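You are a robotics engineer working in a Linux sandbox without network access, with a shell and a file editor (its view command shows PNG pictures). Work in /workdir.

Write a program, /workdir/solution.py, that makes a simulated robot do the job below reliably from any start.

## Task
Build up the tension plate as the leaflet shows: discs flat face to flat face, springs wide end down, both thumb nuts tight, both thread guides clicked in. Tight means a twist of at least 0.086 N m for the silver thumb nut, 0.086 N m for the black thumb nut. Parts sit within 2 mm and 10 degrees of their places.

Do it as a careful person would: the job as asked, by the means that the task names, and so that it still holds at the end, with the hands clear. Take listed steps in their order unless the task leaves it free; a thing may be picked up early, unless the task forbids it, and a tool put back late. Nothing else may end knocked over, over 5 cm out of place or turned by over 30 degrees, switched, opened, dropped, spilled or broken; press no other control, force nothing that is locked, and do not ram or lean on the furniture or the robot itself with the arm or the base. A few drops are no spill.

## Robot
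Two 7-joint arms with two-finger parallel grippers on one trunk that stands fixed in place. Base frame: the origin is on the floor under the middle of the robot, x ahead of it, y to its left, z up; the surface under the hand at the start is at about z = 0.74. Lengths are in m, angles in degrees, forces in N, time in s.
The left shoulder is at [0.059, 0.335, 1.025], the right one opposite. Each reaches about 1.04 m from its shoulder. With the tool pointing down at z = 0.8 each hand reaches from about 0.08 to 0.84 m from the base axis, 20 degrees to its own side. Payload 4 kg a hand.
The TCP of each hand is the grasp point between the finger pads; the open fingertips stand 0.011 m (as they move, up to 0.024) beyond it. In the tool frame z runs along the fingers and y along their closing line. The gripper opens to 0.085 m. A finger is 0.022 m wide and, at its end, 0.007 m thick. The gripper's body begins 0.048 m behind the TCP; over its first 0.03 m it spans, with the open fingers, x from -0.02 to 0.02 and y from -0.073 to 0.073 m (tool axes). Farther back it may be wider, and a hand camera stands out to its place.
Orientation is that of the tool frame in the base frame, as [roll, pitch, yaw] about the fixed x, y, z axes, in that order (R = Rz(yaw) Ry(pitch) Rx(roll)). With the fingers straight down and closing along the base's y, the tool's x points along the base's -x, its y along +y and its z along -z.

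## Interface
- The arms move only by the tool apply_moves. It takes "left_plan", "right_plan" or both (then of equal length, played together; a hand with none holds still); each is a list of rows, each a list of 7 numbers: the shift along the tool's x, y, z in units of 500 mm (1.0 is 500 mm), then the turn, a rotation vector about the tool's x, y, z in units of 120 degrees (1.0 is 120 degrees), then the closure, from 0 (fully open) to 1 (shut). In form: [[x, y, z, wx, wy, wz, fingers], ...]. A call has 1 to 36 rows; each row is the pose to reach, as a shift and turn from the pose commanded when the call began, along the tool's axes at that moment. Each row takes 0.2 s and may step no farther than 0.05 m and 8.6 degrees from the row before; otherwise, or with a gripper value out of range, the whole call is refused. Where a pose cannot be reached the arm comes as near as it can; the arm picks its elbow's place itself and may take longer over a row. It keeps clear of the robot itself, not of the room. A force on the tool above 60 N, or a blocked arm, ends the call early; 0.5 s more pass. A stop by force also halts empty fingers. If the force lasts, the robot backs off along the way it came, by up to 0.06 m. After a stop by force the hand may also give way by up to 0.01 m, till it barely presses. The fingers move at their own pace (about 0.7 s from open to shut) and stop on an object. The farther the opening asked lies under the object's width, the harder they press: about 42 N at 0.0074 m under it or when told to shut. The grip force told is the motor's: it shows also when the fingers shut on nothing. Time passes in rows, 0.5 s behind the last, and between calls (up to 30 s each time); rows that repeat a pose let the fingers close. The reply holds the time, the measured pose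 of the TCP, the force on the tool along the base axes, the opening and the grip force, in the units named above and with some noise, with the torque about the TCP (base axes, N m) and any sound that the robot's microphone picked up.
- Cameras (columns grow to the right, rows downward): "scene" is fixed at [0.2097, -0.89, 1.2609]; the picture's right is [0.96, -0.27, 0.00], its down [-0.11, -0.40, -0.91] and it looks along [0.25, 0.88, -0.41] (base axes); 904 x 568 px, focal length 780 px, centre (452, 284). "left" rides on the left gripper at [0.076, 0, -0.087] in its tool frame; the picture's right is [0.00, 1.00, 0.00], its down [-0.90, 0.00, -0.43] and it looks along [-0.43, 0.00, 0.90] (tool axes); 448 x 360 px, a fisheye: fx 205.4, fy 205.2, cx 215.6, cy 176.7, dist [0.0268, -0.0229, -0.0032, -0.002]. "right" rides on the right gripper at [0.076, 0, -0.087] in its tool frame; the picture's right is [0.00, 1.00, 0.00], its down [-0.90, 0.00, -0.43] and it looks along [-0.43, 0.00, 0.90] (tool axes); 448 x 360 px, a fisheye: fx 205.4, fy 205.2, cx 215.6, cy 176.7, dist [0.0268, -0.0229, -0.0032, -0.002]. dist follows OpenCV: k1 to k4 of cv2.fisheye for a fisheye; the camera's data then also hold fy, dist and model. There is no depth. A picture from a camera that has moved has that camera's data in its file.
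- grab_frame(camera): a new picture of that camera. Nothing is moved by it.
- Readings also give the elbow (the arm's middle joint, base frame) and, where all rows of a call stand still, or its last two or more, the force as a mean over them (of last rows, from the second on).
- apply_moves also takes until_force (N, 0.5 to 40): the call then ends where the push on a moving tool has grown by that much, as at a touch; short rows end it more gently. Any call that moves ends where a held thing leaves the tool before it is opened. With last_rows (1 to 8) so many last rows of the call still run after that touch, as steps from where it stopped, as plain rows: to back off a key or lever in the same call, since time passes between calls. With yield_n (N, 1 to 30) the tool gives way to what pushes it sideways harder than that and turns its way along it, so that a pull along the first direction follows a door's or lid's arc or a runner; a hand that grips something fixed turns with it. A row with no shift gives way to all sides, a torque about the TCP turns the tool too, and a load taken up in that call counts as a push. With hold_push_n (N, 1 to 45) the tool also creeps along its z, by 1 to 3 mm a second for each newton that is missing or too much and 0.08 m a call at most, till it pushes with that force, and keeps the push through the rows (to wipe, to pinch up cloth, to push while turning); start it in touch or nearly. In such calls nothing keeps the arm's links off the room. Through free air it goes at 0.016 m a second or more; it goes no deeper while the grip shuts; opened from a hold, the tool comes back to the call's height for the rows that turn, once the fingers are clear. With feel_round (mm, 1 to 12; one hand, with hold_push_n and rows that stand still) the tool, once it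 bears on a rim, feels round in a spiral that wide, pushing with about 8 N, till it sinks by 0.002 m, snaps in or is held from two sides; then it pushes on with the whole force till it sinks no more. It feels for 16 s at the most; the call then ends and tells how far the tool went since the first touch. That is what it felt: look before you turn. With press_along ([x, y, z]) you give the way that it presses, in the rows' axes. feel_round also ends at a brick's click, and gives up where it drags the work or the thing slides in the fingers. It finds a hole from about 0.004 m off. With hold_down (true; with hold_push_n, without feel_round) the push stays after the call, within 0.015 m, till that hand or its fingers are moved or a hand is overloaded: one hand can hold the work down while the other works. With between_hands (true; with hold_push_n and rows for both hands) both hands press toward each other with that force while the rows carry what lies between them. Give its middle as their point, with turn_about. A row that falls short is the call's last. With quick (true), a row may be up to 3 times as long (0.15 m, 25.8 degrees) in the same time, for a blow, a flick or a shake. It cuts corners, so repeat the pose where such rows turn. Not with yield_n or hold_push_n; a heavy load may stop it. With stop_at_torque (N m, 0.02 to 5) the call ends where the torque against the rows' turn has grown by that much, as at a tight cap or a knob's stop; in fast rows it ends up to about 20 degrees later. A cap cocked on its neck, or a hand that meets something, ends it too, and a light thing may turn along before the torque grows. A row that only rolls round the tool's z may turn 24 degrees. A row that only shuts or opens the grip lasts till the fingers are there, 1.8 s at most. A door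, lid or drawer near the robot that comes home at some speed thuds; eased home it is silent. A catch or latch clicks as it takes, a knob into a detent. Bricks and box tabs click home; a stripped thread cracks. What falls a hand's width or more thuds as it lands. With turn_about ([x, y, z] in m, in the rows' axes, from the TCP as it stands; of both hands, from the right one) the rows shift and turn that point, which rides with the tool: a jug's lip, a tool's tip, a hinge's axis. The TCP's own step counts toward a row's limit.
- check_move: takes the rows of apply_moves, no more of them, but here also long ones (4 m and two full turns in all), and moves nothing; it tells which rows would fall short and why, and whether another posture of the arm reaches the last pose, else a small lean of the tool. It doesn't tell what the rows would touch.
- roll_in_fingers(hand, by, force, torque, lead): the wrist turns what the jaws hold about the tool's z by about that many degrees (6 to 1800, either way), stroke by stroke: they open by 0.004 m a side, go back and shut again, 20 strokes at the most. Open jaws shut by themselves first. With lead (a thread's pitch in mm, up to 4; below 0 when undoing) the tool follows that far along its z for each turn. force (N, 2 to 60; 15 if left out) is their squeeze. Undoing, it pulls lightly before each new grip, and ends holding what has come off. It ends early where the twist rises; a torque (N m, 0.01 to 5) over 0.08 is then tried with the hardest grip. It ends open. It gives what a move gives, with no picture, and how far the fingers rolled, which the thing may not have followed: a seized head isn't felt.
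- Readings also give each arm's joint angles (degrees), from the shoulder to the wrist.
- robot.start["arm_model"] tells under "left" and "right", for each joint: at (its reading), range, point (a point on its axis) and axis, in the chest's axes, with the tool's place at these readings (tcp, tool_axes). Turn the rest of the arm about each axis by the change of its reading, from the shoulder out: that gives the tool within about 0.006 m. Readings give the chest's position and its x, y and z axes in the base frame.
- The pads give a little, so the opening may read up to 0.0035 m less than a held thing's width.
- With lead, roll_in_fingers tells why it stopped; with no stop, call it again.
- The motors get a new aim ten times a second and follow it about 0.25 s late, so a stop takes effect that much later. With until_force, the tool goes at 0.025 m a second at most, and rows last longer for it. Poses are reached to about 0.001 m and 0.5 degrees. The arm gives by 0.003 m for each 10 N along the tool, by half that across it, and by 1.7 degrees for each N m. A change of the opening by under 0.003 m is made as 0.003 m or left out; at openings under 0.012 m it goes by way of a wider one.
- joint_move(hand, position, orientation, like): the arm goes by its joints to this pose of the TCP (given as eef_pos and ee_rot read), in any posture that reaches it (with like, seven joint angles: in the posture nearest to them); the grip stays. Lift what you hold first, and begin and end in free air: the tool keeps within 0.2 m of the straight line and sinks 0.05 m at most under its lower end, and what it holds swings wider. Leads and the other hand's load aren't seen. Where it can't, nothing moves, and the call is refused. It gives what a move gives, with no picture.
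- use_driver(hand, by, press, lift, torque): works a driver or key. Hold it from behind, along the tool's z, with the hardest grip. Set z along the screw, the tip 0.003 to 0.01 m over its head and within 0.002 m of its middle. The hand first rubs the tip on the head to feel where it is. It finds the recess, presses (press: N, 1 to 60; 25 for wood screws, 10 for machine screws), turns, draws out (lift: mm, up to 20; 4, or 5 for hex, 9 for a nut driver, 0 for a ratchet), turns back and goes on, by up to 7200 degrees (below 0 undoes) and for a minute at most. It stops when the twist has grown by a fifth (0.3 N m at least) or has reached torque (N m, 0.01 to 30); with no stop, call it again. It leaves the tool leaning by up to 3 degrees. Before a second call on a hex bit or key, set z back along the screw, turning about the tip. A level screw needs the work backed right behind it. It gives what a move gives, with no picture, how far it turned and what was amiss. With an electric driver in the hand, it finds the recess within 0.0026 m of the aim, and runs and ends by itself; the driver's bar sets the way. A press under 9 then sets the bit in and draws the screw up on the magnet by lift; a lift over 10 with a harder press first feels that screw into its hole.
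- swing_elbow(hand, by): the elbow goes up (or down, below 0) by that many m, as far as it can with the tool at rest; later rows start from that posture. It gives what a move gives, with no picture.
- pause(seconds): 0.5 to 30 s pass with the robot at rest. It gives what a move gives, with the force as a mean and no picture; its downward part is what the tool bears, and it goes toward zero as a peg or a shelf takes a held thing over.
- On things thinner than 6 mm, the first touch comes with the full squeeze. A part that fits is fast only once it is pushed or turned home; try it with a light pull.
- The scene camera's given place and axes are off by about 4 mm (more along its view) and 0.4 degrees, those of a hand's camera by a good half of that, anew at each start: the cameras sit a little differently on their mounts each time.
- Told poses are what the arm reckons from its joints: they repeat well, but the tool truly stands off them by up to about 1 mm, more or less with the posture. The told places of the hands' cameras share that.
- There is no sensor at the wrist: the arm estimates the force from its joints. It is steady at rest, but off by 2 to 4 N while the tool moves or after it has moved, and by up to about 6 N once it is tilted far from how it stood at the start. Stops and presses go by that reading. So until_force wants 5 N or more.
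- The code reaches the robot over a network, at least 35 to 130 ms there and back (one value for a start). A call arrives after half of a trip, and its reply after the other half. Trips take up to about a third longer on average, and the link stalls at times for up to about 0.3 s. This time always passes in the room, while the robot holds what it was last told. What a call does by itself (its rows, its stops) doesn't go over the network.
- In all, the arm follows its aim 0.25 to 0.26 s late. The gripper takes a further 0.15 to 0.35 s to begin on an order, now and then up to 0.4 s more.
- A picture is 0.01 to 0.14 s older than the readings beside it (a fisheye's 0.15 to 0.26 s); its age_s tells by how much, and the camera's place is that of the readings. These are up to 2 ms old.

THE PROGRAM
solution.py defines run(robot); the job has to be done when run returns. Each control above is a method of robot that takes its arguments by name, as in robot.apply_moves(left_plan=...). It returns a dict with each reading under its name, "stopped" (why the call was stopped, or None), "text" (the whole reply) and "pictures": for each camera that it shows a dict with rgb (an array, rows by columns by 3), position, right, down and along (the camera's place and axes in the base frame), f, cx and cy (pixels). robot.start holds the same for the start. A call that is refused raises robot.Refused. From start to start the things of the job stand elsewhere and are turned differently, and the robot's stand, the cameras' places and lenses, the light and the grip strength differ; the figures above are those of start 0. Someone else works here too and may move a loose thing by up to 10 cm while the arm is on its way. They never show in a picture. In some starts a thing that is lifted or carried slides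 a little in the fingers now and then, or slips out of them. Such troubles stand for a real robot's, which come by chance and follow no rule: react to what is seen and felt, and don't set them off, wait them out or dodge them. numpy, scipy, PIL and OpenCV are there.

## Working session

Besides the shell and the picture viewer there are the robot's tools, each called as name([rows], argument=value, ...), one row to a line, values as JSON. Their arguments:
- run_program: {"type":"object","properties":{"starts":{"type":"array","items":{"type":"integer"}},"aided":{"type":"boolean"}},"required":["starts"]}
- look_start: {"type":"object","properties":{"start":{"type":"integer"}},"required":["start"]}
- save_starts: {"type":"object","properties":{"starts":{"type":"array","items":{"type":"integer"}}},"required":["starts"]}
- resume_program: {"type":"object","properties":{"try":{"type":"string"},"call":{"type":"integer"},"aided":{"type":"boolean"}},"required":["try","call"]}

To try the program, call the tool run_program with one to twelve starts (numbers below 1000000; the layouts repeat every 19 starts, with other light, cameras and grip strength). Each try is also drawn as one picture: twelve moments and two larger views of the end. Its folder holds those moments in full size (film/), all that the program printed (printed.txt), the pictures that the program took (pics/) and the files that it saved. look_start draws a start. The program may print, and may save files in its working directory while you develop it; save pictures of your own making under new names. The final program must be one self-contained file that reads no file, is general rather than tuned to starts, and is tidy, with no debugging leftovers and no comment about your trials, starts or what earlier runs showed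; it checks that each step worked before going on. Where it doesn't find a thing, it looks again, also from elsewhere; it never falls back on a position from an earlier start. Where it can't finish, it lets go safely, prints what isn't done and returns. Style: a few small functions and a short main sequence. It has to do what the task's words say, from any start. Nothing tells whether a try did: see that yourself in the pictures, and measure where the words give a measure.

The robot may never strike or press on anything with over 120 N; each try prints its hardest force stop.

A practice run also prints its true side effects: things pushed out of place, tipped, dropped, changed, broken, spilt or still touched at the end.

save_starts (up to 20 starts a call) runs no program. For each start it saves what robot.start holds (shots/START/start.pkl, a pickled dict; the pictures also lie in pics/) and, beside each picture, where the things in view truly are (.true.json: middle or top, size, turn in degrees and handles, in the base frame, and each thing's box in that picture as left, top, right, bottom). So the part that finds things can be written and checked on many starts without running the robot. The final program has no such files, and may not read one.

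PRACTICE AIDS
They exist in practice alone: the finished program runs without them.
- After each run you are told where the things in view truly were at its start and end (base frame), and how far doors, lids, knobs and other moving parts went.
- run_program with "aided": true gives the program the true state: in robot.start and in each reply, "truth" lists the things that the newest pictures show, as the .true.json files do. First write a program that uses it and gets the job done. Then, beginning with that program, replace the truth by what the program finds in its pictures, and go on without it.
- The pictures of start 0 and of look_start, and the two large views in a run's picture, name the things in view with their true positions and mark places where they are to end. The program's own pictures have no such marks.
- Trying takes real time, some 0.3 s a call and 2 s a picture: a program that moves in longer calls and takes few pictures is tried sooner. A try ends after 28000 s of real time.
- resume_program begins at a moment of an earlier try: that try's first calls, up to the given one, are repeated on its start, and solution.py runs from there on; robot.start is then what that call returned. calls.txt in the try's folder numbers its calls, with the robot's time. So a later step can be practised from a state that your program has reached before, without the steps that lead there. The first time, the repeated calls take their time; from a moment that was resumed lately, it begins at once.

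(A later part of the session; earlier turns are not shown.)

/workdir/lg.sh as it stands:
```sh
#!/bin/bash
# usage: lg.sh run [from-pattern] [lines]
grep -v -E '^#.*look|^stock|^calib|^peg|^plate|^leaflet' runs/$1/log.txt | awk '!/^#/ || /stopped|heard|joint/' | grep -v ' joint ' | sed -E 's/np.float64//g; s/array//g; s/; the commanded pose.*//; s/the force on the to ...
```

```bash
cd /workdir; for n in 3 5 9 10 11 15 17 18; do echo "--- $n"; grep -E 'TROUBLE|restage|END|left the tool|slid|thud|felt ' runs/016_start$n/log.txt | grep -v -E '^inspect|^stock|=====' | cut -c1-200 | sed -E 's/ j \[[^]]*\]//' | head -24; done
```

```text
--- 3
felt 7.400104589351159 [-0.99 -2.15]
restage
felt 12.601977045549233 [-0.49  0.3 ]
felt 31.701977045549256 [-0.59  0.9 ]
felt 29.155303063132322 [-0.59  1.9 ]
felt 13.055303063132286 [0.61 0.3 ]
felt 28.055303063132286 [0.41 0.8 ]
felt 20.901977045549188 [-1.09  0.7 ]
felt 20.9106421049201 [-0.89  0.8 ]
END cpu 41.717812605 MB 346.608
--- 5
restage
TROUBLE the fingers did not close on the thread guide
restage
felt 21.00762919832505 [0.97 0.98]
restage
restage
END cpu 55.703999958 MB 345.26
--- 9
restage
felt 4.144316965990306 [-2.88 -1.44]
felt 31.67768920862011 [-0.53 -1.4 ]
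felt 36.210961809999304 [0.16 0.03]
felt 29.031015226203266 [-0.64  0.3 ]
felt 21.28635426799093 [-0.83 -0.5 ]
END cpu 47.883555338 MB 350.768
--- 10
felt 47.56818752502877 [-0.8  -1.51]
restage
restage
felt 31.954723162933988 [-1.1   1.09]
felt 21.207605777560275 [-0.86 -0.3 ]
restage
END cpu 43.289018246 MB 349.416
--- 11
restage
restage
felt 31.394881115268845 [-0.37  0.65]
felt 31.842329433998856 [ 1.09 -0.47]
#516 t=1013.6 apply l n=16  [0.435, -0.0707, 0.8797] [179.8, 0.1, -90.2] F [0.2, 0.6, 0.5] w 0.0 24.4 heard: thud | stopped in row 9 (left hand): the held thing left th
TROUBLE the left hand did not get there (stopped in row 9 (left hand): the held thing left the tool; the commanded pose is now the measured one)
END cpu 109.097532621 MB 349.492
--- 15
TROUBLE the right hand did not get there (out of reach)
restage
felt 4.088135585631846 [-1.31  0.03]
restage
felt 20.721507828261664 [1.01 0.78]
restage
TROUBLE there is no room to take the small beehive spring
restage
TROUBLE there is no room to take the small beehive spring
restage
TROUBLE there is no room to take the small beehive spring
END cpu 290.423928041 MB 350.668
--- 17
felt 47.56241328028127 [0.04 0.4 ]
restage
TROUBLE the right hand did not get there (out of reach)
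TROUBLE the right hand did not get there (out of reach)
restage
restage
restage
restage
TROUBLE the thread guide could not be stood up
END cpu 64.855752821 MB 351.4
--- 18
restage
TROUBLE the left hand did not get there (out of reach)
restage
TROUBLE the fingers did not close on the thread guide
TROUBLE the thread guide was not found
END cpu 136.939076529 MB 349.532
```

```bash
cd /workdir; ./lg.sh 016_start15 | tail -42 | cut -c1-200; grep stock runs/016_start15/log.txt | grep spring | cut -c1-220
```

```text
restage
grip left ([-85.42, 209.98, 43.62]), yaw=np.int64(170), tilt=0, lean=0), width=(22.6), opening=(36.53), way=([0., 0., 1.]))
width 22.8 22.6
inspect small tension disc [-100.11 -0.06 6.08] 1.00 -> [-100.79 0.4 1.8 ] [0. 0. 1.] 0.60
grip left ([-100.79, 0.4 , 25.37]), yaw=90, tilt=0, lean=0.0), width=(22.6), opening=(36.59), way=([0., 0., 1.]))
width 22.4 22.6
sunk 26.27 of 26.3
===== large tension disc at the main post
inspect large tension disc [ -60.97 -260.5 21.8 ] 0.89 -> [ -60.76 -260.44 21.8 ] [0. 0. 1.] 0.98
grip right ([ -60.76, -260.44, 42.79]), yaw=-90, tilt=0, lean=0.0), width=(30.0), opening=(43.99), way=([ 0., -0., 1.]))
width 28.9 30.0
sunk 28.60 of 28.40
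===== large spring seat at the main post
inspect large spring seat [ -56.9 -316.5 22.5] 0.75 -> [ -56.37 -316.29 22.5 ] [0. 0. 1.] 0.93
grip right ([ -56.37, -316.29, 42.29]), yaw=-90, tilt=0, lean=0.0), width=(20.0), opening=(33.99), way=([ 0., -0., 1.]))
width 19.59 20.0
sunk 25.40 of 26.0
===== small spring seat at the pre-tension post
inspect small spring seat [-86.91 153.22 22.5 ] 0.59 -> [-86.79 154.19 22.5 ] [0. 0. 1.] 0.58
grip left ([-86.79, 154.19, 42.42]), yaw=90, tilt=0, lean=0.0), width=(15.0), opening=(28.99), way=([0., 0., 1.]))
width 15.2 15.0
#584 t=1077.3 apply l n=11 {'until_force': 8} [0.5301, -0.0664, 0.818] [-179.8, -0.2, -90.0] F [1.1, 0.8, 2.6] w 0.0152 26.3 stopped in row 8 (left hand): FORCE
sunk 11.82 of 22.0
#585 t=1085.9 apply l n=3 {'hold_push_n': 6, 'feel_round': 3} [0.5307, -0.0652, 0.8091] [179.4, -0.5, -90.3] F [-1.1, -1.9, 0.7] w 0.0152 26.9 the left tool went since the first touch: [0.0012, 0.0009
felt 20.72 [1.01 0.78]
===== small beehive spring at the pre-tension post
inspect small beehive spring [ 35.39 -66.22 15. ] 0.29 -> [ 34.84 -74.12 14.74] [ 1. -0.04 -0.04] 0.33
inspect small beehive spring [35.81 74.98 15. ] 0.23 -> [35.11 73.89 14.82] [ 1. 0.04 -0.03] 0.38
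restage
TROUBLE there is no room to take the small beehive spring
===== small beehive spring at the pre-tension post
inspect small beehive spring [ 35.39 -65.61 15. ] 0.27 -> [ 34.86 -72.92 14.73] [ 1. 0.02 -0.04] 0.36
inspect small beehive spring [-36.67 -75. 15. ] 0.22 -> [-31.04 -74.18 15.16] [-0.89 -0.02 -0.45] 0.34
inspect small beehive spring [35.7 81.47 15. ] 0.21 -> [34.61 85.24 14.13] [ 1. 0.04 -0.06] 0.34
restage
TROUBLE there is no room to take the small beehive spring
===== small beehive spring at the pre-tension post
inspect small beehive spring [ 35.58 -73.81 15. ] 0.33 -> [ 37.26 -76.76 12.92] [-1. 0. -0.09] 0.27
inspect small beehive spring [35.89 81.61 15. ] 0.24 -> [34.7 84.34 14.22] [ 1. 0. -0.03] 0.38
restage
TROUBLE there is no room to take the small beehive spring
END cpu 290.42 MB 350.668
stock large spring seat [ -56.85 -316.41   22.5 ] 1 0.75 | [-84.22 152.64  22.5 ] 1 0.46 |
stock small spring seat [-86.42 153.83  22.5 ] 1 0.65 |
stock large beehive spring [-174.     54.89    9.  ] 1 0.41 | [41.48 60.78 17.  ] -1 0.36 | [-38.03  76.5   17.  ] 1 0.27 | [ 37.39 -67.67  17.  ] -1 0.26 |
stock small beehive spring [-42.19 -69.83  15.  ] -1 0.27 | [-42.39  71.08  15.  ] -1 0.26 | [ 37.17 -63.    15.  ] 1 0.26 | [45.72 64.   15.  ] -1 0.22 |
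stock large spring seat [ -56.99 -317.11   22.5 ] 1 0.57 | [-85.04 154.36  22.5 ] 1 0.43 |
stock small spring seat [-86.74 153.13  22.5 ] 1 0.64 | [-81.76 321.38  22.5 ] 1 0.04 |
stock large beehive spring [-175.22   57.89    9.  ] 1 0.38 | [42.31 60.89 17.  ] -1 0.35 | [-34.17 -80.52  17.  ] 1 0.21 | [ 35.3 -62.   17. ] 1 0.15 |
stock small beehive spring [46.01 62.97 15.  ] -1 0.37 | [-32.72 -77.2   15.  ] 1 0.26 | [ 37.98 -62.8   15.  ] 1 0.23 | [36.   75.89 15.  ] -1 0.16 |
stock large spring seat [ -56.9 -316.5   22.5] 1 0.75 | [-85.51 155.16  22.5 ] 1 0.33 |
stock small spring seat [-86.91 153.22  22.5 ] 1 0.59 | [-81.54 321.38  22.5 ] 1 0.03 |
stock large beehive spring [-175.19   57.89    9.  ] 1 0.35 | [-37.83 -78.5   17.  ] -1 0.27 | [41.52 59.   17.  ] -1 0.26 | [-35.03  80.69  17.  ] 1 0.22 |
stock small beehive spring [ 35.39 -66.22  15.  ] -1 0.29 | [35.81 74.98 15.  ] -1 0.23 | [-34.59 -74.8   15.  ] -1 0.20 | [39.83 61.53 15.  ] -1 0.16 |
stock large beehive spring [-174.78   53.8     9.  ] 1 0.32 | [41.53 59.33 17.  ] -1 0.29 | [-37.61 -77.78  17.  ] -1 0.25 | [ 36.3 -78.2  17. ] 1 0.23 |
stock small beehive spring [ 35.39 -65.61  15.  ] -1 0.27 | [-36.67 -75.    15.  ] -1 0.22 | [35.7  81.47 15.  ] -1 0.21 | [-34.6   84.49  15.  ] -1 0.14 |
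stock large beehive spring [-175.     57.89    9.  ] 1 0.36 | [ 35.8 -61.5  17. ] 1 0.25 | [-37.3  -78.17  17.  ] -1 0.23 | [36.78 78.47 17.  ] -1 0.20 |
stock small beehive spring [ 35.58 -73.81  15.  ] -1 0.33 | [35.89 81.61 15.  ] -1 0.24 | [-36.72 -74.3   15.  ] -1 0.20 | [-34.82  85.79  15.  ] -1 0.16 |
```

```bash
cd /workdir; ./lg.sh 016_start11 | grep -B8 -A14 'TROUBLE' | cut -c1-200; echo; echo 17; ./lg.sh 016_start17 | cut -c1-220
```

```text
grip left ([115.98, 294.95, 25.43]), yaw=60, tilt=0, lean=0.0), width=(14.4), opening=(28.29), way=([0., 0., 1.]))
width 14.0 14.4
sunk 20.20 of 20.0
===== large beehive spring at the main post
inspect large beehive spring [-151.52 28.47 9. ] 0.78 -> [-151.58 28.31 9. ] [0. 0. 1.] 0.85
grip left ([-151.58, 28.31, 25.34]), yaw=90, tilt=0, lean=0.0), width=(18.4), opening=(32.38), way=([0., 0., 1.]))
width 18.70 18.4
#516 t=1013.6 apply l n=16 [0.435, -0.0707, 0.8797] [179.8, 0.1, -90.2] F [0.2, 0.6, 0.5] w 0.0 24.4 heard: thud | stopped in row 9 (left hand): the held thing left the tool
TROUBLE the left hand did not get there (stopped in row 9 (left hand): the held thing left the tool
===== large beehive spring at the main post
inspect large beehive spring [-199.48 -37.7 9. ] 0.73 -> [-198.68 -37.7 9. ] [0. 0. 1.] 0.71
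grip right ([-198.68, -37.7 , 25.34]), yaw=-90, tilt=0, lean=0.0), width=(18.4), opening=(32.38), way=([ 0., -0., 1.]))
width 18.0 18.4
sunk 24.09 of 24.0
===== black thumb nut at the main post
inspect black thumb nut [-97.7 10.7 8.5] 0.94 -> [-98.16 10.97 8.5 ] [0. 0. 1.] 0.74
grip left ([-98.16, 10.97, 26.9 ]), yaw=90, tilt=0, lean=0.0), width=(27.2), opening=(41.09), way=([0., 0., 1.]))
width 25.9 27.2
sunk 1.37 of 4
nut 1.29 [ 0.63 -32.35 106.23]
nut 2.90 [ 1.13 -32.25 104.63]
#615 t=1348.7 roll_ l n=0 {'by': 1800, 'lead': 1.0, 'torque': 0.2, 'force': 25} [0.4805, -0.0826, 0.8442] [179.7, -0.9, -139.5] F [-0.2, -0.1, 0.8] w 0.0389 0.0 fingers rolled: 490.0 | strokes: 5 | st
nut 3.50 [ 0.53 -32.85 104.03]

17
#28 t=42.0 apply r n=9 {'until_force': 9} [0.5296, -0.0006, 0.7983] [-179.8, 0.1, 90.2] F [0.5, -0.5, 2.3] w 0.0 17.7 stopped in row 7 (right hand): FORCE
#73 t=111.5 apply l n=9 {'until_force': 9} [0.5298, 0.0003, 0.798] [-179.9, 0.3, -90.0] F [2.8, 1.1, 0.2] w 0.0 19.4 stopped in row 7 (left hand): FORCE
===== blue spacer barrel at the main post
inspect blue spacer barrel [ 0.98 -218.53 5. ] 0.96 -> [ 0.98 -218.3 5. ] [0. 0. 1.] 0.93
grip right ([ 0.98, -218.3 , 25.6 ]), yaw=-90, tilt=0, lean=0.0), width=(24.0), opening=(37.99), way=([ 0., -0., 1.]))
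width 23.90 24.0
#116 t=199.8 apply r n=17 {'until_force': 8} [0.5306, -0.0336, 0.8361] [180.0, 0.0, 90.0] F [1.3, 1.2, 1.7] w 0.0224 23.6 stopped in row 8 (right hand): FORCE
sunk 11.76 of 47.5
#117 t=205.4 apply r n=3 {'hold_push_n': 6, 'feel_round': 3} [0.5306, -0.0333, 0.8003] [180.0, 0.0, 90.0] F [0.5, 0.2, 1.6] w 0.0224 24.2 the right tool went since the first touch: [-0.0001, 0.0001, -0.0358] | stopped in
felt 47.56 [0.04 0.4 ]
===== thread guide at the right hole
inspect thread guide [-75.97 -69.61 14.68] 0.23 -> [-75.44 -72.12 14.67] [ 1. -0.03 0. ] 0.08
inspect thread guide [-28.54 143.52 6.49] 0.35 -> [-28.29 143.81 6.5 ] [0.62 0.79 0. ] 0.48
restage
grip left ([-23.98, 149.32, 25.94]), yaw=np.int64(50), tilt=0, lean=0), width=(13.0), opening=(27.80), way=([0., 0., 1.]))
width 12.7 13.0
inspect thread guide [-100.32 -0.11 6.86] 1.00 -> [-97.41 0.69 6.5 ] [-0. 1. 0.] 0.57
grip right ([-97.47, 15.28, 27.51]), yaw=(-89.77), tilt=25, lean=0.0), width=(13.0), opening=(26.99), way=([-0. , 0.42, 0.91]))
width 12.7 13.0
TROUBLE the right hand did not get there (out of reach)
===== thread guide at the right hole
inspect thread guide [-99.36 0.39 6.5 ] 0.42 -> [-99.66 0.6 6.5 ] [0. 1. 0.] 0.49
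grip right ([-99.61, 15.19, 27.5 ]), yaw=(-90.22), tilt=25, lean=0.0), width=(13.0), opening=(26.99), way=([0. , 0.42, 0.91]))
width 12.7 13.0
sunk 6.44 of 7
TROUBLE the right hand did not get there (out of reach)
===== thread guide at the right hole
inspect thread guide [ 7.7 -81.25 40.5 ] 0.26 -> [ 0.18 -82.05 47.13] [ 0.02 -0. -1. ] 0.53
restage
grip right ([ 0.32, -82.07, 59.58]), yaw=np.int64(-110), tilt=0, lean=0), width=(13.0), opening=(27.25), way=([ 0., -0., 1.]))
width 12.7 13.0
#313 t=549.9 apply r n=7 {'until_force': 9} [0.431, -0.0007, 0.7731] [179.9, 0.1, 90.0] F [-0.1, 1.0, 2.0] w 0.0127 23.8 stopped in row 5 (right hand): FORCE
inspect thread guide [-99.52 0. 20.39] 1.00 -> [-99.64 -0.7 13. ] [0. 0. 1.] 0.61
restage
grip right ([-99.64, -0.7 , 39.44]), yaw=np.int64(-110), tilt=0, lean=0), width=(13.0), opening=(26.77), way=([ 0., -0., 1.]))
width 12.7 13.0
inspect thread guide [-100.3 -0.04 12.89] 1.00 -> [-100.42 0.18 13. ] [0. 0. 1.] 0.59
restage
grip left ([-100.42, 0.18, 39.44]), yaw=np.int64(110), tilt=0, lean=0), width=(13.0), opening=(26.93), way=([0., 0., 1.]))
width 12.7 13.0
inspect thread guide [-99.91 0.06 13.53] 1.00 -> [-100.15 0.21 13.06] [-0.01 -0.06 1. ] 0.61
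restage
grip left ([-100.2 , -0.19, 39.49]), yaw=np.int64(90), tilt=0, lean=0), width=(13.0), opening=(27.05), way=([0., 0., 1.]))
width 12.7 13.0
TROUBLE the thread guide could not be stood up
END cpu 64.85 MB 351.4
```

```bash
cd /workdir; ./lg.sh 016_start18 | cut -c1-220 | head -50; echo; ./lg.sh 016_start5 | grep -B8 -A8 TROUBLE | cut -c1-200
```

```text
#28 t=42.3 apply r n=9 {'until_force': 9} [0.4304, -0.0506, 0.7975] [-179.9, -0.3, 89.9] F [1.0, -0.6, 0.5] w 0.0 20.4 stopped in row 7 (right hand): FORCE
#73 t=113.8 apply l n=9 {'until_force': 9} [0.4294, -0.0488, 0.7975] [179.9, 0.1, -89.9] F [-2.2, 0.6, 3.7] w 0.0 26.1 stopped in row 6 (left hand): FORCE
===== blue spacer barrel at the main post
inspect blue spacer barrel [-126. -225.39 5. ] 1.01 -> [-125.73 -225.39 5. ] [0. 0. 1.] 0.17
inspect blue spacer barrel [ -77.83 -166.7 5. ] 0.97 -> [ -77.5 -166.7 5. ] [0. 0. 1.] 0.90
grip right ([ -77.5, -166.7, 25.6]), yaw=-90, tilt=0, lean=0.0), width=(24.0), opening=(37.99), way=([ 0., -0., 1.]))
width 22.5 24.0
sunk 47.31 of 47.5
===== thread guide at the right hole
inspect thread guide [-82.5 -30.92 6.5 ] 0.46 -> [-82.26 -30.77 6.5 ] [ 0.89 -0.45 0. ] 0.53
grip right ([-69.26, -37.4 , 27.51]), yaw=(-207.06), tilt=25, lean=0.0), width=(13.0), opening=(26.99), way=([ 0.38, -0.19, 0.91]))
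width 12.9 13.0
sunk 5.70 of 7
#204 t=360.7 apply r n=17 {'until_force': 20} [0.4305, -0.132, 0.8155] [-179.9, 0.0, 89.9] F [-0.7, -0.8, 1.2] w 0.0 22.1 heard: snap | stopped in row 14 (right hand): FORCE
proud -0.18 True
===== thread guide at the left hole
inspect thread guide [168.12 266.71 6.49] 0.35 -> [168.07 266.81 6.49] [-0.65 -0.76 0. ] 0.62
restage
grip left ([162.83, 271.21, 25.53]), yaw=np.int64(140), tilt=-40, lean=0), width=(26.0), opening=(40.06), way=([-0.49, 0.41, 0.77]))
width 26.1 26.0
inspect thread guide [-100.2 -0.05 6.7 ] 1.00 -> [-99.52 0.34 6.5 ] [-0.48 -0.88 0. ] 0.57
grip left ([-106.46, -12.5 , 27.5 ]), yaw=(61.60), tilt=25, lean=0.0), width=(13.0), opening=(26.99), way=([-0.2 , -0.37, 0.91]))
width 12.9 13.0
sunk 6.60 of 7
TROUBLE the left hand did not get there (out of reach)
===== thread guide at the left hole
inspect thread guide [ 92.94 -218.07 6.5 ] 0.15 -> [ 97.53 -219.64 6.5 ] [-0.12 -0.99 0. ] 0.11
inspect thread guide [ 79.31 -171.22 6.5 ] 0.12 -> [ 79.26 -172.62 6.5 ] [-0.04 1. 0. ] 0.09
inspect thread guide [ 38.92 371.42 11.86] 0.11 -> [ 39.72 365.04 12. ] [0.99 0.12 0. ] 0.12
inspect thread guide [100.19 211.28 6.5 ] 0.11 -> [ 97.67 208.01 12.83] [-0.31 0.01 0.95] 0.29
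restage
grip left ([ 73.63, 208.1 , 28.72]), yaw=np.int64(180), tilt=-50, lean=0), width=(13.0), opening=(27.21), way=([-0.77, 0. , 0.64]))
width 0.0 13.0
TROUBLE the fingers did not close on the thread guide
===== thread guide at the left hole
inspect thread guide [ 85.11 -166.27 6.5 ] 0.14 -> [ 91.79 -166.03 6.5 ] [ 1. -0.05 0. ] 0.17
inspect thread guide [-21.52 91.61 40.5 ] 0.14 -> [-14.66 90.27 40.5 ] [-1. 0. 0.] 0.24
inspect thread guide [ 37.52 378.2 6.5 ] 0.13 -> [ 30.81 373.93 12. ] [0.13 0.99 0. ] 0.10
inspect thread guide [ 24.28 -97.11 6.5 ] 0.17 -> [ 20.66 -90.91 40.5 ] [-0.05 -1. 0. ] 0.10
inspect thread guide [-20. 93.52 40.5 ] 0.13 -> [-14.41 90.29 40.5 ] [-1. 0. 0.] 0.22
inspect thread guide [ 80.73 -173.5 6.5 ] 0.13 -> [ 85.06 -169.55 6.5 ] [-0.99 0.14 0. ] 0.10
inspect thread guide [ 94.03 -213.96 6.5 ] 0.14 -> [ 99.76 -208.13 13. ] [0. 0. 1.] 0.16
inspect thread guide [20.89 94.69 40.5 ] 0.14 -> [14.39 90.43 40.96] [ 0.99 -0.01 0.11] 0.19
inspect thread guide [ 37.81 377.81 6.5 ] 0.11 -> [ 33.25 378.12 6.5 ] [0.59 0.81 0. ] 0.12
inspect thread guide [-24.5 83.87 40.5 ] 0.08 -> [-22.84 89.87 40.5 ] [1. 0. 0.] 0.19
TROUBLE the thread guide was not found
END cpu 136.93 MB 349.532

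sunk 6.68 of 7
#152 t=287.3 apply r n=17 {'until_force': 20} [0.4298, 0.0178, 0.8159] [180.0, 0.0, 90.2] F [0.5, -1.6, 3.2] w 0.0 29.6 heard: snap | stopped in row 14 (right hand): FORCE
proud -0.26 True
===== thread guide at the left hole
inspect thread guide [-96.89 117.43 6.49] 0.27 -> [-104.53 113.71 12.82] [-0.24 0.28 0.93] 0.34
restage
grip left ([-106.23, 115.65, 38.77]), yaw=np.int64(130), tilt=0, lean=0), width=(13.0), opening=(27.16), way=([0., 0., 1.]))
width 0.0 13.0
TROUBLE the fingers did not close on the thread guide
===== thread guide at the left hole
inspect thread guide [-100.48 108.22 6.5 ] 0.34 -> [-100.6 108.51 6.5 ] [-0.45 0.89 0. ] 0.40
restage
grip left ([-103.74, 114.76, 25.94]), yaw=np.int64(120), tilt=0, lean=0), width=(13.0), opening=(28.37), way=([0., 0., 1.]))
width 12.7 13.0
inspect thread guide [-110.78 20.07 6.67] 1.00 -> [-111.73 20.31 6.5 ] [ 1. -0. 0.] 0.43
grip left ([-97.14, 20.25, 27.5 ]), yaw=(179.77), tilt=25, lean=0.0), width=(13.0), opening=(26.99), way=([ 0.42, -0. , 0.91]))
width 12.7 13.0
```

```bash
cd /workdir; f(){ grep -B$2 -A0 'out of reach' runs/$1/log.txt | sed -E 's/; the commanded pose.*//' | cut -c1-330; echo; }; f 016_start17 5; f 016_start18 6; f 016_start15 4
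```

```text
#173 t=302.5 apply r n=11 {'until_force': 9} [0.4331, 0.0143, 0.7682] [179.8, 24.9, 90.1] F [1.7, 0.8, 0.3] w 0.0272 0.2 j [64, 60, 24, 71, -4, 70, 45] 
#174 t=304.1 apply r n=3  [0.4331, 0.0143, 0.7682] [179.8, 24.9, 90.1] F [1.7, 0.7, 0.3] w 0.0127 23.8 j [64, 60, 24, 71, -4, 70, 45] 
width 12.7 13.0
#175 t=306.2 apply r n=8  [0.4329, 0.0255, 0.7908] [179.8, 24.9, 90.1] F [0.7, -0.5, 1.1] w 0.0127 24.0 j [64, 59, 24, 68, -4, 74, 45] 
#176 t=311.6 apply r n=24  [0.5113, -0.0931, 0.8805] [179.9, -14.3, 30.2] F [-0.2, 0.8, 0.4] w 0.0127 23.6 j [52, 32, 36, 105, -33, 38, 32] 
#177 t=315.6 apply r n=13  [0.5135, -0.093, 0.8745] [179.9, -63.1, 30.0] F [0.3, -0.7, 0.5] w 0.0127 24.0 j [-19, 78, -71, 145, -19, -86, 69] right hand out of reach, approached as far as the arm can: row 9 (row 9: joint 4 at its end (1 is at the shoulder); short by 0.018 m and 2.0 degrees)
TROUBLE the right hand did not get there (out of reach)
--
#179 t=321.4 apply r n=24  [0.4297, 0.0036, 0.8795] [179.7, -0.2, 90.0] F [0.2, -0.3, 1.8] w 0.0127 23.5 j [5, 72, -94, 89, -108, -93, 175] 
#180 t=323.3 apply r n=7  [0.4308, 0.0037, 0.7839] [179.8, 0.0, 90.0] F [1.3, 0.0, 1.9] w 0.0127 23.6 j [5, 80, -88, 94, -100, -87, 172] 
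#181 t=325.3 apply r n=7 {'until_force': 9} [0.4304, 0.0036, 0.7738] [179.8, 0.0, 90.0] F [1.0, 0.5, 2.2] w 0.0127 24.0 j [5, 81, -87, 94, -99, -86, 172] 
#182 t=326.8 apply r n=3  [0.4304, 0.0036, 0.7737] [179.8, 0.0, 90.0] F [1.0, 0.5, 2.0] w 0.0209 0.1 j [5, 81, -87, 94, -99, -86, 172] 
#183 t=329.4 apply r n=10  [0.4313, 0.0035, 0.8244] [179.8, 0.0, 90.0] F [0.7, -0.1, 0.5] w 0.0209 0.1 j [5, 77, -90, 92, -103, -90, 173] 
#184 t=331.2 apply r n=12  [0.4522, 0.0133, 0.8828] [-179.6, -0.2, 90.1] F [-0.2, 0.4, 2.1] w 0.0209 0.0 j [11, 89, -118, 83, -89, -117, 175] right hand out of reach, approached as far as the arm can: row 5 (row 5: joint 6, 7 at its end (1 is at the shoulder); short by 0.005 m and 0.0 degrees)
#185 t=332.9 apply r n=7  [0.4536, 0.0129, 0.883] [-179.8, -0.1, 89.7] F [0.7, 0.3, 2.4] w 0.0853 0.0 j [11, 88, -117, 83, -88, -117, 175] right hand out of reach, approached as far as the arm can: row 2 (row 2: joint 6, 7 at its end (1 is at the shoulder); short by 0.03 m and 0.0 degrees)
#186 look right
#187 t=333.9 apply r n=8  [0.4556, 0.0079, 0.8832] [-179.8, -0.1, 89.7] F [-0.5, 0.5, 0.9] w 0.0853 0.0 j [10, 88, -117, 84, -89, -117, 176] right hand out of reach, approached as far as the arm can: row 2 (row 2: joint 6, 7 at its end (1 is at the shoulder); short by 0.031 m and 0.0 degrees)
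#188 look right
#189 t=335.0 apply r n=11  [0.4577, -0.0003, 0.8842] [-179.8, -0.1, 89.7] F [0.8, 0.7, 0.8] w 0.0853 0.1 j [9, 88, -118, 84, -89, -117, 176] right hand out of reach, approached as far as the arm can: row 2 (row 2: joint 6, 7 at its end (1 is at the shoulder); short by 0.028 m and 0.0 degrees)
#190 look right
#191 t=336.0 apply r n=14  [0.4627, -0.03, 0.8841] [179.7, -0.3, 89.2] F [0.5, 0.3, 2.0] w 0.0853 0.0 j [5, 88, -118, 88, -90, -117, 175] right hand out of reach, approached as far as the arm can: row 2 (row 2: joint 6, 7 at its end (1 is at the shoulder); short by 0.01 m and 0.0 degrees)
#192 look right
#193 t=337.0 apply r n=16  [0.4648, -0.059, 0.8842] [179.7, -0.3, 88.8] F [0.2, 1.3, 0.3] w 0.0853 0.1 j [1, 88, -118, 91, -92, -118, 175] right hand out of reach, approached as far as the arm can: row 2 (row 2: joint 6, 7 at its end (1 is at the shoulder); short by 0.011 m and 0.0 degrees)
#194 look right
#195 t=338.7 apply r n=16  [0.4454, -0.1816, 0.8865] [179.5, -0.1, 88.7] F [0.7, -0.1, 1.1] w 0.0853 0.0 j [-16, 88, -119, 106, -100, -117, 175] right hand out of reach, approached as far as the arm can: row 5 (row 5: joint 6, 7 at its end (1 is at the shoulder); short by 0.025 m and 1.0 degrees)
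#196 look right
#197 t=339.7 apply r n=10  [0.4387, -0.2029, 0.8866] [179.4, -0.1, 88.7] F [0.8, 0.0, 1.0] w 0.0853 0.0 j [-19, 88, -120, 109, -102, -117, 176] right hand out of reach, approached as far as the arm can: row 2 (row 2: joint 6, 7 at its end (1 is at the shoulder); short by 0.012 m and 0.0 degrees)
--
#200 look right
#201 t=343.8 apply r n=8  [0.4004, -0.1003, 0.8902] [179.9, 0.1, 90.2] F [0.0, -0.4, 1.4] w 0.0853 0.1 j [-8, 76, -106, 106, -108, -101, 169] 
#202 look right
#203 t=346.0 apply r n=8  [0.4001, 0.0394, 0.8907] [179.9, 0.1, 90.2] F [0.0, -0.4, 1.4] w 0.0853 0.0 j [11, 75, -99, 87, -105, -100, 169] 
#204 look right
#205 t=347.5 apply r n=16  [0.3807, -0.0618, 0.9153] [179.7, -0.4, 106.0] F [-0.1, 1.8, 1.5] w 0.0853 0.1 j [3, 84, -120, 103, -103, -117, 176] right hand out of reach, approached as far as the arm can: row 4 (row 4: joint 6, 7 at its end (1 is at the shoulder); short by 0.009 m and 2.0 degrees)
--
#245 t=434.2 apply r n=7  [0.5102, -0.0884, 0.8052] [-179.6, -64.8, 14.5] F [0.5, -1.2, 1.0] w 0.0127 23.6 j [51, 62, 10, 142, -24, -81, -20] 
#246 look right
#247 t=436.3 apply r n=7 {'until_force': 8} [0.5098, -0.0878, 0.7954] [-179.4, -65.1, 14.4] F [2.1, -0.9, 4.4] w 0.0127 23.9 j [51, 64, 10, 141, -24, -83, -20] 
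sunk 6.44899303055702 of 7
#248 t=437.8 apply r n=3  [0.5101, -0.089, 0.7941] [-179.4, -65.1, 14.4] F [0.3, -0.2, 1.3] w 0.0239 0.0 j [51, 64, 10, 141, -24, -83, -21] 
#249 t=441.6 apply r n=9  [0.4845, -0.0949, 0.8193] [-179.9, -65.0, 15.0] F [0.3, -0.8, -0.8] w 0.0239 0.1 j [7, 83, -54, 145, -23, -117, 40] right hand out of reach, approached as far as the arm can: row 6 (row 6: joint 4, 6 at its end (1 is at the shoulder); short by 0.008 m and 0.0 degrees)
TROUBLE the right hand did not get there (out of reach)
#250 t=442.6 apply r n=24  [0.4865, -0.0931, 0.8284] [-179.8, -64.9, 14.4] F [-0.2, -1.1, -0.6] w 0.0239 0.1 j [6, 83, -58, 145, -25, -118, 42] right hand out of reach, approached as far as the arm can: row 2 (row 2: joint 4, 6 at its end (1 is at the shoulder); short by 0.021 m and 0.0 degrees)
#251 t=447.2 apply r n=18  [0.5309, 0.0175, 0.8797] [-180.0, -11.1, 77.5] F [-0.1, 0.4, 0.5] w 0.0853 0.0 j [1, 83, -107, 79, -92, -97, 176] right hand out of reach, approached as far as the arm can: row 13 (row 13: joint 7 at its end (1 is at the shoulder); short by 0.004 m and 3.0 degrees)
#252 look right
#253 t=448.5 apply r n=7  [0.5308, 0.0147, 0.88] [179.7, -10.6, 77.6] F [0.5, 1.1, 1.8] w 0.0853 0.0 j [3, 88, -115, 80, -86, -104, 175] right hand out of reach, approached as far as the arm can: row 2 (row 2: joint 7 at its end (1 is at the shoulder); short by 0.037 m and 5.0 degrees)
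#254 look right
#255 t=449.5 apply r n=11  [0.5302, 0.0016, 0.8796] [179.6, -10.1, 77.5] F [-0.5, 1.4, 0.7] w 0.0853 0.1 j [1, 86, -112, 81, -89, -102, 175] right hand out of reach, approached as far as the arm can: row 2 (row 2: joint 7 at its end (1 is at the shoulder); short by 0.024 m and 2.0 degrees)
#256 look right
#257 t=450.5 apply r n=14  [0.53, -0.0035, 0.8796] [179.7, -10.1, 77.6] F [0.0, 1.0, 0.6] w 0.0853 0.0 j [0, 86, -112, 81, -89, -102, 175] right hand out of reach, approached as far as the arm can: row 2 (row 2: joint 7 at its end (1 is at the shoulder); short by 0.033 m and 2.0 degrees)
#258 look right
#259 t=451.7 apply r n=17  [0.5301, -0.0108, 0.8792] [-179.9, -9.9, 77.4] F [1.3, 0.1, 1.7] w 0.0853 0.0 j [0, 87, -113, 82, -89, -103, 176] right hand out of reach, approached as far as the arm can: row 2 (row 2: joint 7 at its end (1 is at the shoulder); short by 0.032 m and 1.0 degrees)
#260 look right
#261 t=453.7 apply r n=17  [0.4882, -0.1608, 0.8828] [179.8, -6.9, 80.9] F [0.1, 1.7, 2.0] w 0.0853 0.1 j [-15, 93, -124, 101, -92, -118, 175] right hand out of reach, approached as far as the arm can: row 6 (row 6: joint 6, 7 at its end (1 is at the shoulder); short by 0.039 m and 2.0 degrees)
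#262 look right
#263 t=454.7 apply r n=10  [0.4751, -0.1873, 0.8838] [179.3, -5.9, 81.4] F [0.5, 0.9, 0.5] w 0.0853 0.1 j [-18, 92, -124, 104, -95, -117, 175] right hand out of reach, approached as far as the arm can: row 2 (row 2: joint 6, 7 at its end (1 is at the shoulder); short by 0.01 m and 1.0 degrees)
--
#266 look right
#267 t=458.9 apply r n=8  [0.3998, -0.1006, 0.8903] [-179.9, 0.1, 90.2] F [0.6, 0.1, 1.4] w 0.0853 0.0 j [-8, 76, -106, 105, -108, -102, 169] 
#268 look right
#269 t=461.1 apply r n=8  [0.3996, 0.0391, 0.8904] [-179.9, 0.1, 90.2] F [-0.4, 1.2, 1.1] w 0.0853 0.1 j [11, 76, -100, 87, -104, -101, 169] 
#270 look right
#271 t=462.7 apply r n=16  [0.3807, -0.0621, 0.9157] [179.7, -0.3, 105.8] F [0.0, 0.2, 1.5] w 0.0853 0.1 j [3, 84, -120, 102, -103, -117, 175] right hand out of reach, approached as far as the arm can: row 4 (row 4: joint 6, 7 at its end (1 is at the shoulder); short by 0.009 m and 2.0 degrees)

stock thread guide [-82.41 -30.61   6.5 ] 0 0.55 | [167.59 266.93   6.49] 0 0.39 | [ 25.6  -82.76  40.5 ] 0 0.17 | [100.33 205.5    6.5 ] 0 0.15 |
===== blue spacer barrel at the main post
#97 t=166.1 apply l n=17  [0.3195, 0.4004, 0.9997] [180.0, -0.3, -159.7] F [-0.8, -0.1, 1.4] w 0.0852 0.0 j [-1, -2, 14, 118, 1, 65, 174] 
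#98 t=166.9 joint l n=0  [0.3195, 0.4003, 0.9997] [180.0, -0.2, -159.7] F [-0.8, -0.1, 1.4] w 0.0852 0.1 j [-1, -2, 14, 118, 1, 65, 174] 
#99 t=170.3 apply r n=14  [0.3038, -0.3508, 0.789] [179.9, 0.3, 90.1] F [0.8, 0.1, -1.0] w 0.0852 0.1 j [-4, 25, 1, 143, -1, 12, 96] 
#100 look right
#101 t=172.0 apply r n=6  [0.287, -0.3636, 0.7897] [-179.8, -0.4, 90.1] F [1.1, -0.3, -0.3] w 0.0852 0.2 j [-17, 25, -10, 145, 20, 12, 79] right hand out of reach, approached as far as the arm can: row 2 (row 2: joint 4 at its end (1 is at the shoulder); short by 0.009 m and 0.0 degrees)
--
#254 t=481.6 apply l n=18  [0.4087, 0.0381, 0.8311] [179.6, -65.1, -14.6] F [-3.4, 3.5, 3.3] w 0.0129 31.3 j [36, 74, -48, 144, 129, 117, -169] 
#255 t=483.5 apply l n=7  [0.4091, 0.0382, 0.8052] [179.6, -65.1, -14.7] F [-1.8, 2.9, 4.9] w 0.0129 31.5 j [38, 76, -41, 143, 132, 116, -174] 
#256 look left
#257 t=485.6 apply l n=7 {'until_force': 8} [0.4091, 0.0379, 0.7943] [179.6, -65.2, -14.6] F [0.9, 2.0, 3.9] w 0.0129 32.3 j [39, 78, -40, 142, 133, 116, -174] 
sunk 6.6056961021042255 of 7
#258 t=487.2 apply l n=3  [0.4087, 0.0384, 0.7941] [179.6, -65.2, -14.7] F [-1.7, 3.2, 3.2] w 0.0237 0.0 j [39, 78, -40, 142, 133, 116, -174] 
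#259 t=488.4 apply l n=9  [0.3972, 0.0398, 0.8007] [-179.3, -64.7, -15.7] F [-1.0, 2.7, 3.1] w 0.0237 0.1 j [40, 78, -42, 143, 130, 118, -175] left hand out of reach, approached as far as the arm can: row 3 (row 3: joint 4, 6, 7 at its end (1 is at the shoulder); short by 0.017 m and 0.0 degrees)
TROUBLE the left hand did not get there (out of reach)
#260 t=489.6 apply l n=24  [0.3983, 0.0379, 0.8504] [-179.3, -64.4, -15.0] F [-2.0, 2.9, 1.7] w 0.0237 0.1 j [36, 71, -53, 145, 123, 117, -168] left hand out of reach, approached as far as the arm can: row 3 (row 3: joint 4, 6 at its end (1 is at the shoulder); short by 0.03 m and 0.0 degrees)
--
#350 t=694.9 apply l n=3  [0.503, 0.1593, 0.7679] [-179.9, -49.9, -0.2] F [-1.8, 1.8, 3.6] w 0.0 25.8 j [10, 64, -40, 138, -43, -84, 20] 
width 0.0 13.0
#351 t=696.7 apply l n=3  [0.5028, 0.1588, 0.7679] [-179.9, -49.9, 0.3] F [-2.1, 1.4, 3.1] w 0.0267 0.0 j [11, 64, -40, 138, -44, -84, 20] 
#352 t=698.3 apply l n=5  [0.484, 0.1585, 0.7841] [-179.9, -50.0, 0.3] F [-2.8, 3.3, 4.7] w 0.0267 0.0 j [12, 63, -42, 141, -48, -86, 18] 
TROUBLE the fingers did not close on the thread guide
#353 t=703.8 apply l n=24  [0.3727, 0.2574, 0.9285] [-180.0, -0.2, -65.4] F [-1.8, 0.1, 1.9] w 0.0267 0.1 j [-40, 59, -105, 118, -124, -88, 164] 
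#354 t=705.2 apply l n=16  [0.3567, 0.2977, 0.9483] [-179.8, -0.2, -92.5] F [-2.1, 0.6, 2.0] w 0.0267 0.1 j [-34, 79, -130, 119, -122, -117, 175] left hand out of reach, approached as far as the arm can: row 4 (row 4: joint 6, 7 at its end (1 is at the shoulder); short by 0.003 m and 2.0 degrees)

#138 t=236.8 apply r n=3  [0.4203, -0.4855, 0.7669] [179.9, 24.9, -23.2] F [-0.4, 1.3, -0.6] w 0.0127 26.4 j [6, 61, 52, 92, -38, 76, 35] 
width 12.7 13.0
#139 t=239.0 apply r n=8  [0.4295, -0.4897, 0.7901] [179.9, 24.9, -23.2] F [-0.8, -0.7, -1.7] w 0.0127 27.2 j [6, 60, 54, 89, -37, 80, 34] 
#140 t=244.4 apply r n=24  [0.5085, -0.1806, 0.8792] [-179.9, -21.6, 0.0] F [1.7, 0.4, -0.7] w 0.0127 26.6 j [68, 35, 64, 119, -55, 32, 30] 
#141 t=247.8 apply r n=12  [0.5091, -0.1809, 0.8798] [-179.8, -58.2, -0.2] F [2.6, 2.1, 0.2] w 0.0127 26.8 j [14, 44, -34, 145, -46, -77, 16] right hand out of reach, approached as far as the arm can: row 6 (row 6: joint 4 at its end (1 is at the shoulder); short by 0.0 m and 7.0 degrees)
TROUBLE the right hand did not get there (out of reach)
--
#144 t=256.5 apply r n=10  [0.4297, -0.0949, 0.7833] [-179.9, 0.2, 89.8] F [1.0, 1.1, -0.2] w 0.0127 27.5 j [-9, 83, -93, 106, -97, -91, 172] 
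#145 t=258.5 apply r n=7 {'until_force': 9} [0.4301, -0.0948, 0.7728] [-179.9, 0.2, 90.3] F [0.4, 0.0, 0.1] w 0.0127 26.4 j [-9, 84, -92, 106, -96, -90, 173] 
#146 t=260.2 apply r n=3  [0.4301, -0.0948, 0.7729] [-179.9, 0.2, 90.3] F [0.4, 0.0, 0.1] w 0.0203 0.1 j [-9, 84, -92, 106, -96, -90, 173] 
#147 t=262.8 apply r n=10  [0.4292, -0.0949, 0.8227] [-180.0, 0.1, 90.0] F [-0.2, 0.6, -1.1] w 0.0207 0.0 j [-9, 79, -96, 104, -102, -93, 174] 
#148 t=264.9 apply r n=12  [0.4586, -0.0819, 0.8834] [-179.9, 0.1, 90.0] F [0.0, -0.5, 0.5] w 0.0207 0.0 j [-2, 88, -118, 94, -94, -117, 176] right hand out of reach, approached as far as the arm can: row 6 (row 6: joint 6, 7 at its end (1 is at the shoulder); short by 0.027 m and 0.0 degrees)
#149 t=266.7 apply r n=7  [0.4605, -0.0817, 0.8845] [-180.0, 0.1, 89.5] F [0.9, -1.0, 0.0] w 0.0847 0.0 j [-2, 88, -117, 94, -94, -117, 176] right hand out of reach, approached as far as the arm can: row 2 (row 2: joint 6, 7 at its end (1 is at the shoulder); short by 0.027 m and 0.0 degrees)
#150 look right
#151 t=267.8 apply r n=8  [0.462, -0.0856, 0.8837] [-179.9, 0.1, 89.0] F [0.1, 1.5, 0.4] w 0.0847 0.1 j [-2, 88, -117, 94, -94, -117, 176] right hand out of reach, approached as far as the arm can: row 2 (row 2: joint 6, 7 at its end (1 is at the shoulder); short by 0.032 m and 0.0 degrees)
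#152 look right
#153 t=268.9 apply r n=11  [0.4629, -0.0949, 0.8841] [180.0, 0.1, 89.1] F [1.9, 0.5, -0.9] w 0.0847 0.0 j [-4, 88, -118, 95, -95, -117, 176] right hand out of reach, approached as far as the arm can: row 2 (row 2: joint 6, 7 at its end (1 is at the shoulder); short by 0.029 m and 0.0 degrees)
#154 look right
#155 t=269.9 apply r n=14  [0.4631, -0.104, 0.8843] [179.4, -0.1, 88.6] F [0.5, 1.0, -1.5] w 0.0847 0.1 j [-5, 88, -118, 97, -95, -117, 175] right hand out of reach, approached as far as the arm can: row 2 (row 2: joint 6, 7 at its end (1 is at the shoulder); short by 0.03 m and 0.0 degrees)
#156 look right
#157 t=271.0 apply r n=17  [0.4628, -0.1132, 0.884] [179.4, -0.1, 88.6] F [1.1, -0.2, -1.2] w 0.0847 0.1 j [-6, 88, -118, 98, -96, -117, 175] right hand out of reach, approached as far as the arm can: row 2 (row 2: joint 6, 7 at its end (1 is at the shoulder); short by 0.029 m and 0.0 degrees)
#158 look right
#159 t=272.3 apply r n=17  [0.4552, -0.1592, 0.8852] [179.3, -0.1, 88.1] F [0.3, 0.9, -0.5] w 0.0847 0.0 j [-13, 88, -118, 103, -98, -117, 176] right hand out of reach, approached as far as the arm can: row 3 (row 3: joint 6, 7 at its end (1 is at the shoulder); short by 0.029 m and 0.0 degrees)
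#160 look right
#161 t=273.4 apply r n=13  [0.4492, -0.1829, 0.8847] [179.3, 0.0, 88.1] F [1.0, 1.6, 0.3] w 0.0847 0.0 j [-16, 88, -119, 106, -100, -117, 176] right hand out of reach, approached as far as the arm can: row 2 (row 2: joint 6, 7 at its end (1 is at the shoulder); short by 0.012 m and 0.0 degrees)
#162 look right
#163 t=274.7 apply r n=9  [0.4372, -0.2133, 0.8861] [178.9, 0.2, 88.2] F [0.0, -0.3, -0.8] w 0.0847 0.1 j [-20, 88, -120, 110, -102, -117, 175] right hand out of reach, approached as far as the arm can: row 3 (row 3: joint 6, 7 at its end (1 is at the shoulder); short by 0.033 m and 1.0 degrees)
--
#165 t=276.6 apply r n=6  [0.4001, -0.1995, 0.8903] [-179.6, 0.1, 90.0] F [2.3, -1.4, -1.1] w 0.0847 0.0 j [-21, 82, -115, 114, -109, -109, 172] 
#166 look right
#167 t=278.9 apply r n=8  [0.4007, -0.0588, 0.8901] [179.9, 0.0, 90.0] F [1.0, -1.0, -0.4] w 0.0847 0.0 j [-2, 77, -106, 101, -106, -102, 168] 
#168 look right
#169 t=280.5 apply r n=14  [0.3816, -0.1317, 0.9127] [179.9, -0.3, 104.8] F [2.6, 0.7, -0.1] w 0.0847 0.0 j [-7, 84, -122, 110, -108, -117, 176] right hand out of reach, approached as far as the arm can: row 4 (row 4: joint 6, 7 at its end (1 is at the shoulder); short by 0.032 m and 6.0 degrees)
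```

```bash
cd /workdir; grep -E '^#(6[0-9][0-9]).* roll' runs/016_start11/log.txt | cut -c1-420; grep -A8 -E '^#615' runs/016_start11/log.txt | cut -c1-300 | tail -5; cat runs/016_start11/printed.txt; ls runs/016_start11 | head -30; grep -c . runs/016_start11/calls.txt
```

```text
#611 t=1229.8 roll_ l n=0 {'by': 1800, 'lead': 1.0, 'torque': 0.2, 'force': 25} [0.4806, -0.0821, 0.8464] [179.5, 0.3, 129.6] F [-0.7, 1.0, 1.6] w 0.0389 0.1 j [24, 56, -45, 70, 39, 69, 161] fingers rolled: 860.0 | strokes: 6
#613 t=1291.3 roll_ l n=0 {'by': 1800, 'lead': 1.0, 'torque': 0.2, 'force': 25} [0.4811, -0.082, 0.8448] [-179.4, 0.3, 129.0] F [0.3, -0.9, 0.0] w 0.0389 0.0 j [23, 57, -48, 70, 41, 70, 161] fingers rolled: 720.0 | strokes: 5
#615 t=1348.7 roll_ l n=0 {'by': 1800, 'lead': 1.0, 'torque': 0.2, 'force': 25} [0.4805, -0.0826, 0.8442] [179.7, -0.9, -139.5] F [-0.2, -0.1, 0.8] w 0.0389 0.0 j [30, 52, -28, 69, 24, 65, 80] fingers rolled: 490.0 | strokes: 5 | stopped: the twist at the wrist rose to the torque asked for
#643 t=1456.0 roll_ l n=0 {'by': 1800, 'lead': 0.8, 'torque': 0.2, 'force': 25} [0.4803, -0.0162, 0.8324] [179.4, 0.1, 120.0] F [-0.6, 0.7, 0.2] w 0.0317 0.1 j [12, 56, -55, 82, 48, 67, 166] fingers rolled: 870.0 | strokes: 6
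#645 t=1529.2 roll_ l n=0 {'by': 1800, 'lead': 0.8, 'torque': 0.2, 'force': 25} [0.4802, -0.0152, 0.8321] [179.8, 1.0, 119.7] F [-1.2, -0.6, 1.9] w 0.0317 0.2 j [12, 56, -54, 83, 48, 65, 166] fingers rolled: 900.0 | strokes: 6
#647 t=1582.8 roll_ l n=0 {'by': 1800, 'lead': 0.8, 'torque': 0.2, 'force': 25} [0.4805, -0.0162, 0.8314] [-179.8, -0.4, -65.5] F [-0.6, -0.7, 1.3] w 0.0295 0.0 j [32, 45, -12, 83, 11, 53, 18] fingers rolled: 413.0 | strokes: 5 | stopped: the twist at the wrist rose to the torque asked for
#618 t=1353.6 apply l n=3  [0.4809, -0.0826, 0.8941] [179.7, -0.9, -139.5] F [0.0, -0.3, 1.7] w 0.0389 0.1 j [30, 49, -30, 66, 22, 71, 81] 
#619 t=1358.9 apply l n=20  [0.455, -0.087, 0.825] [179.8, 30.0, -169.8] F [-0.9, -0.9, 1.7] w 0.0853 0.0 j [51, 46, -16, 92, 58, 50, 66] 
#620 look left
#621 t=1361.2 apply l n=8  [0.4592, -0.0973, 0.8243] [-180.0, 30.2, -145.1] F [0.1, -0.5, 0.3] w 0.0853 0.1 j [55, 53, -14, 74, 46, 67, 57] 
#622 look left
calls.txt
film
film.png
k001_bench.pkl
k002_close.pkl
k003_held.pkl
k004_post.pkl
k005_close.pkl
k006_close.pkl
k007_held.pkl
k008_post.pkl
k009_close.pkl
k010_close.pkl
k011_held.pkl
k012_post.pkl
k013_close.pkl
k014_held.pkl
k015_post.pkl
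k016_close.pkl
k017_held.pkl
k018_post.pkl
k019_close.pkl
k020_held.pkl
k021_post.pkl
k022_close.pkl
k023_held.pkl
k024_post.pkl
k025_close.pkl
k026_held.pkl
k027_post.pkl
660
```

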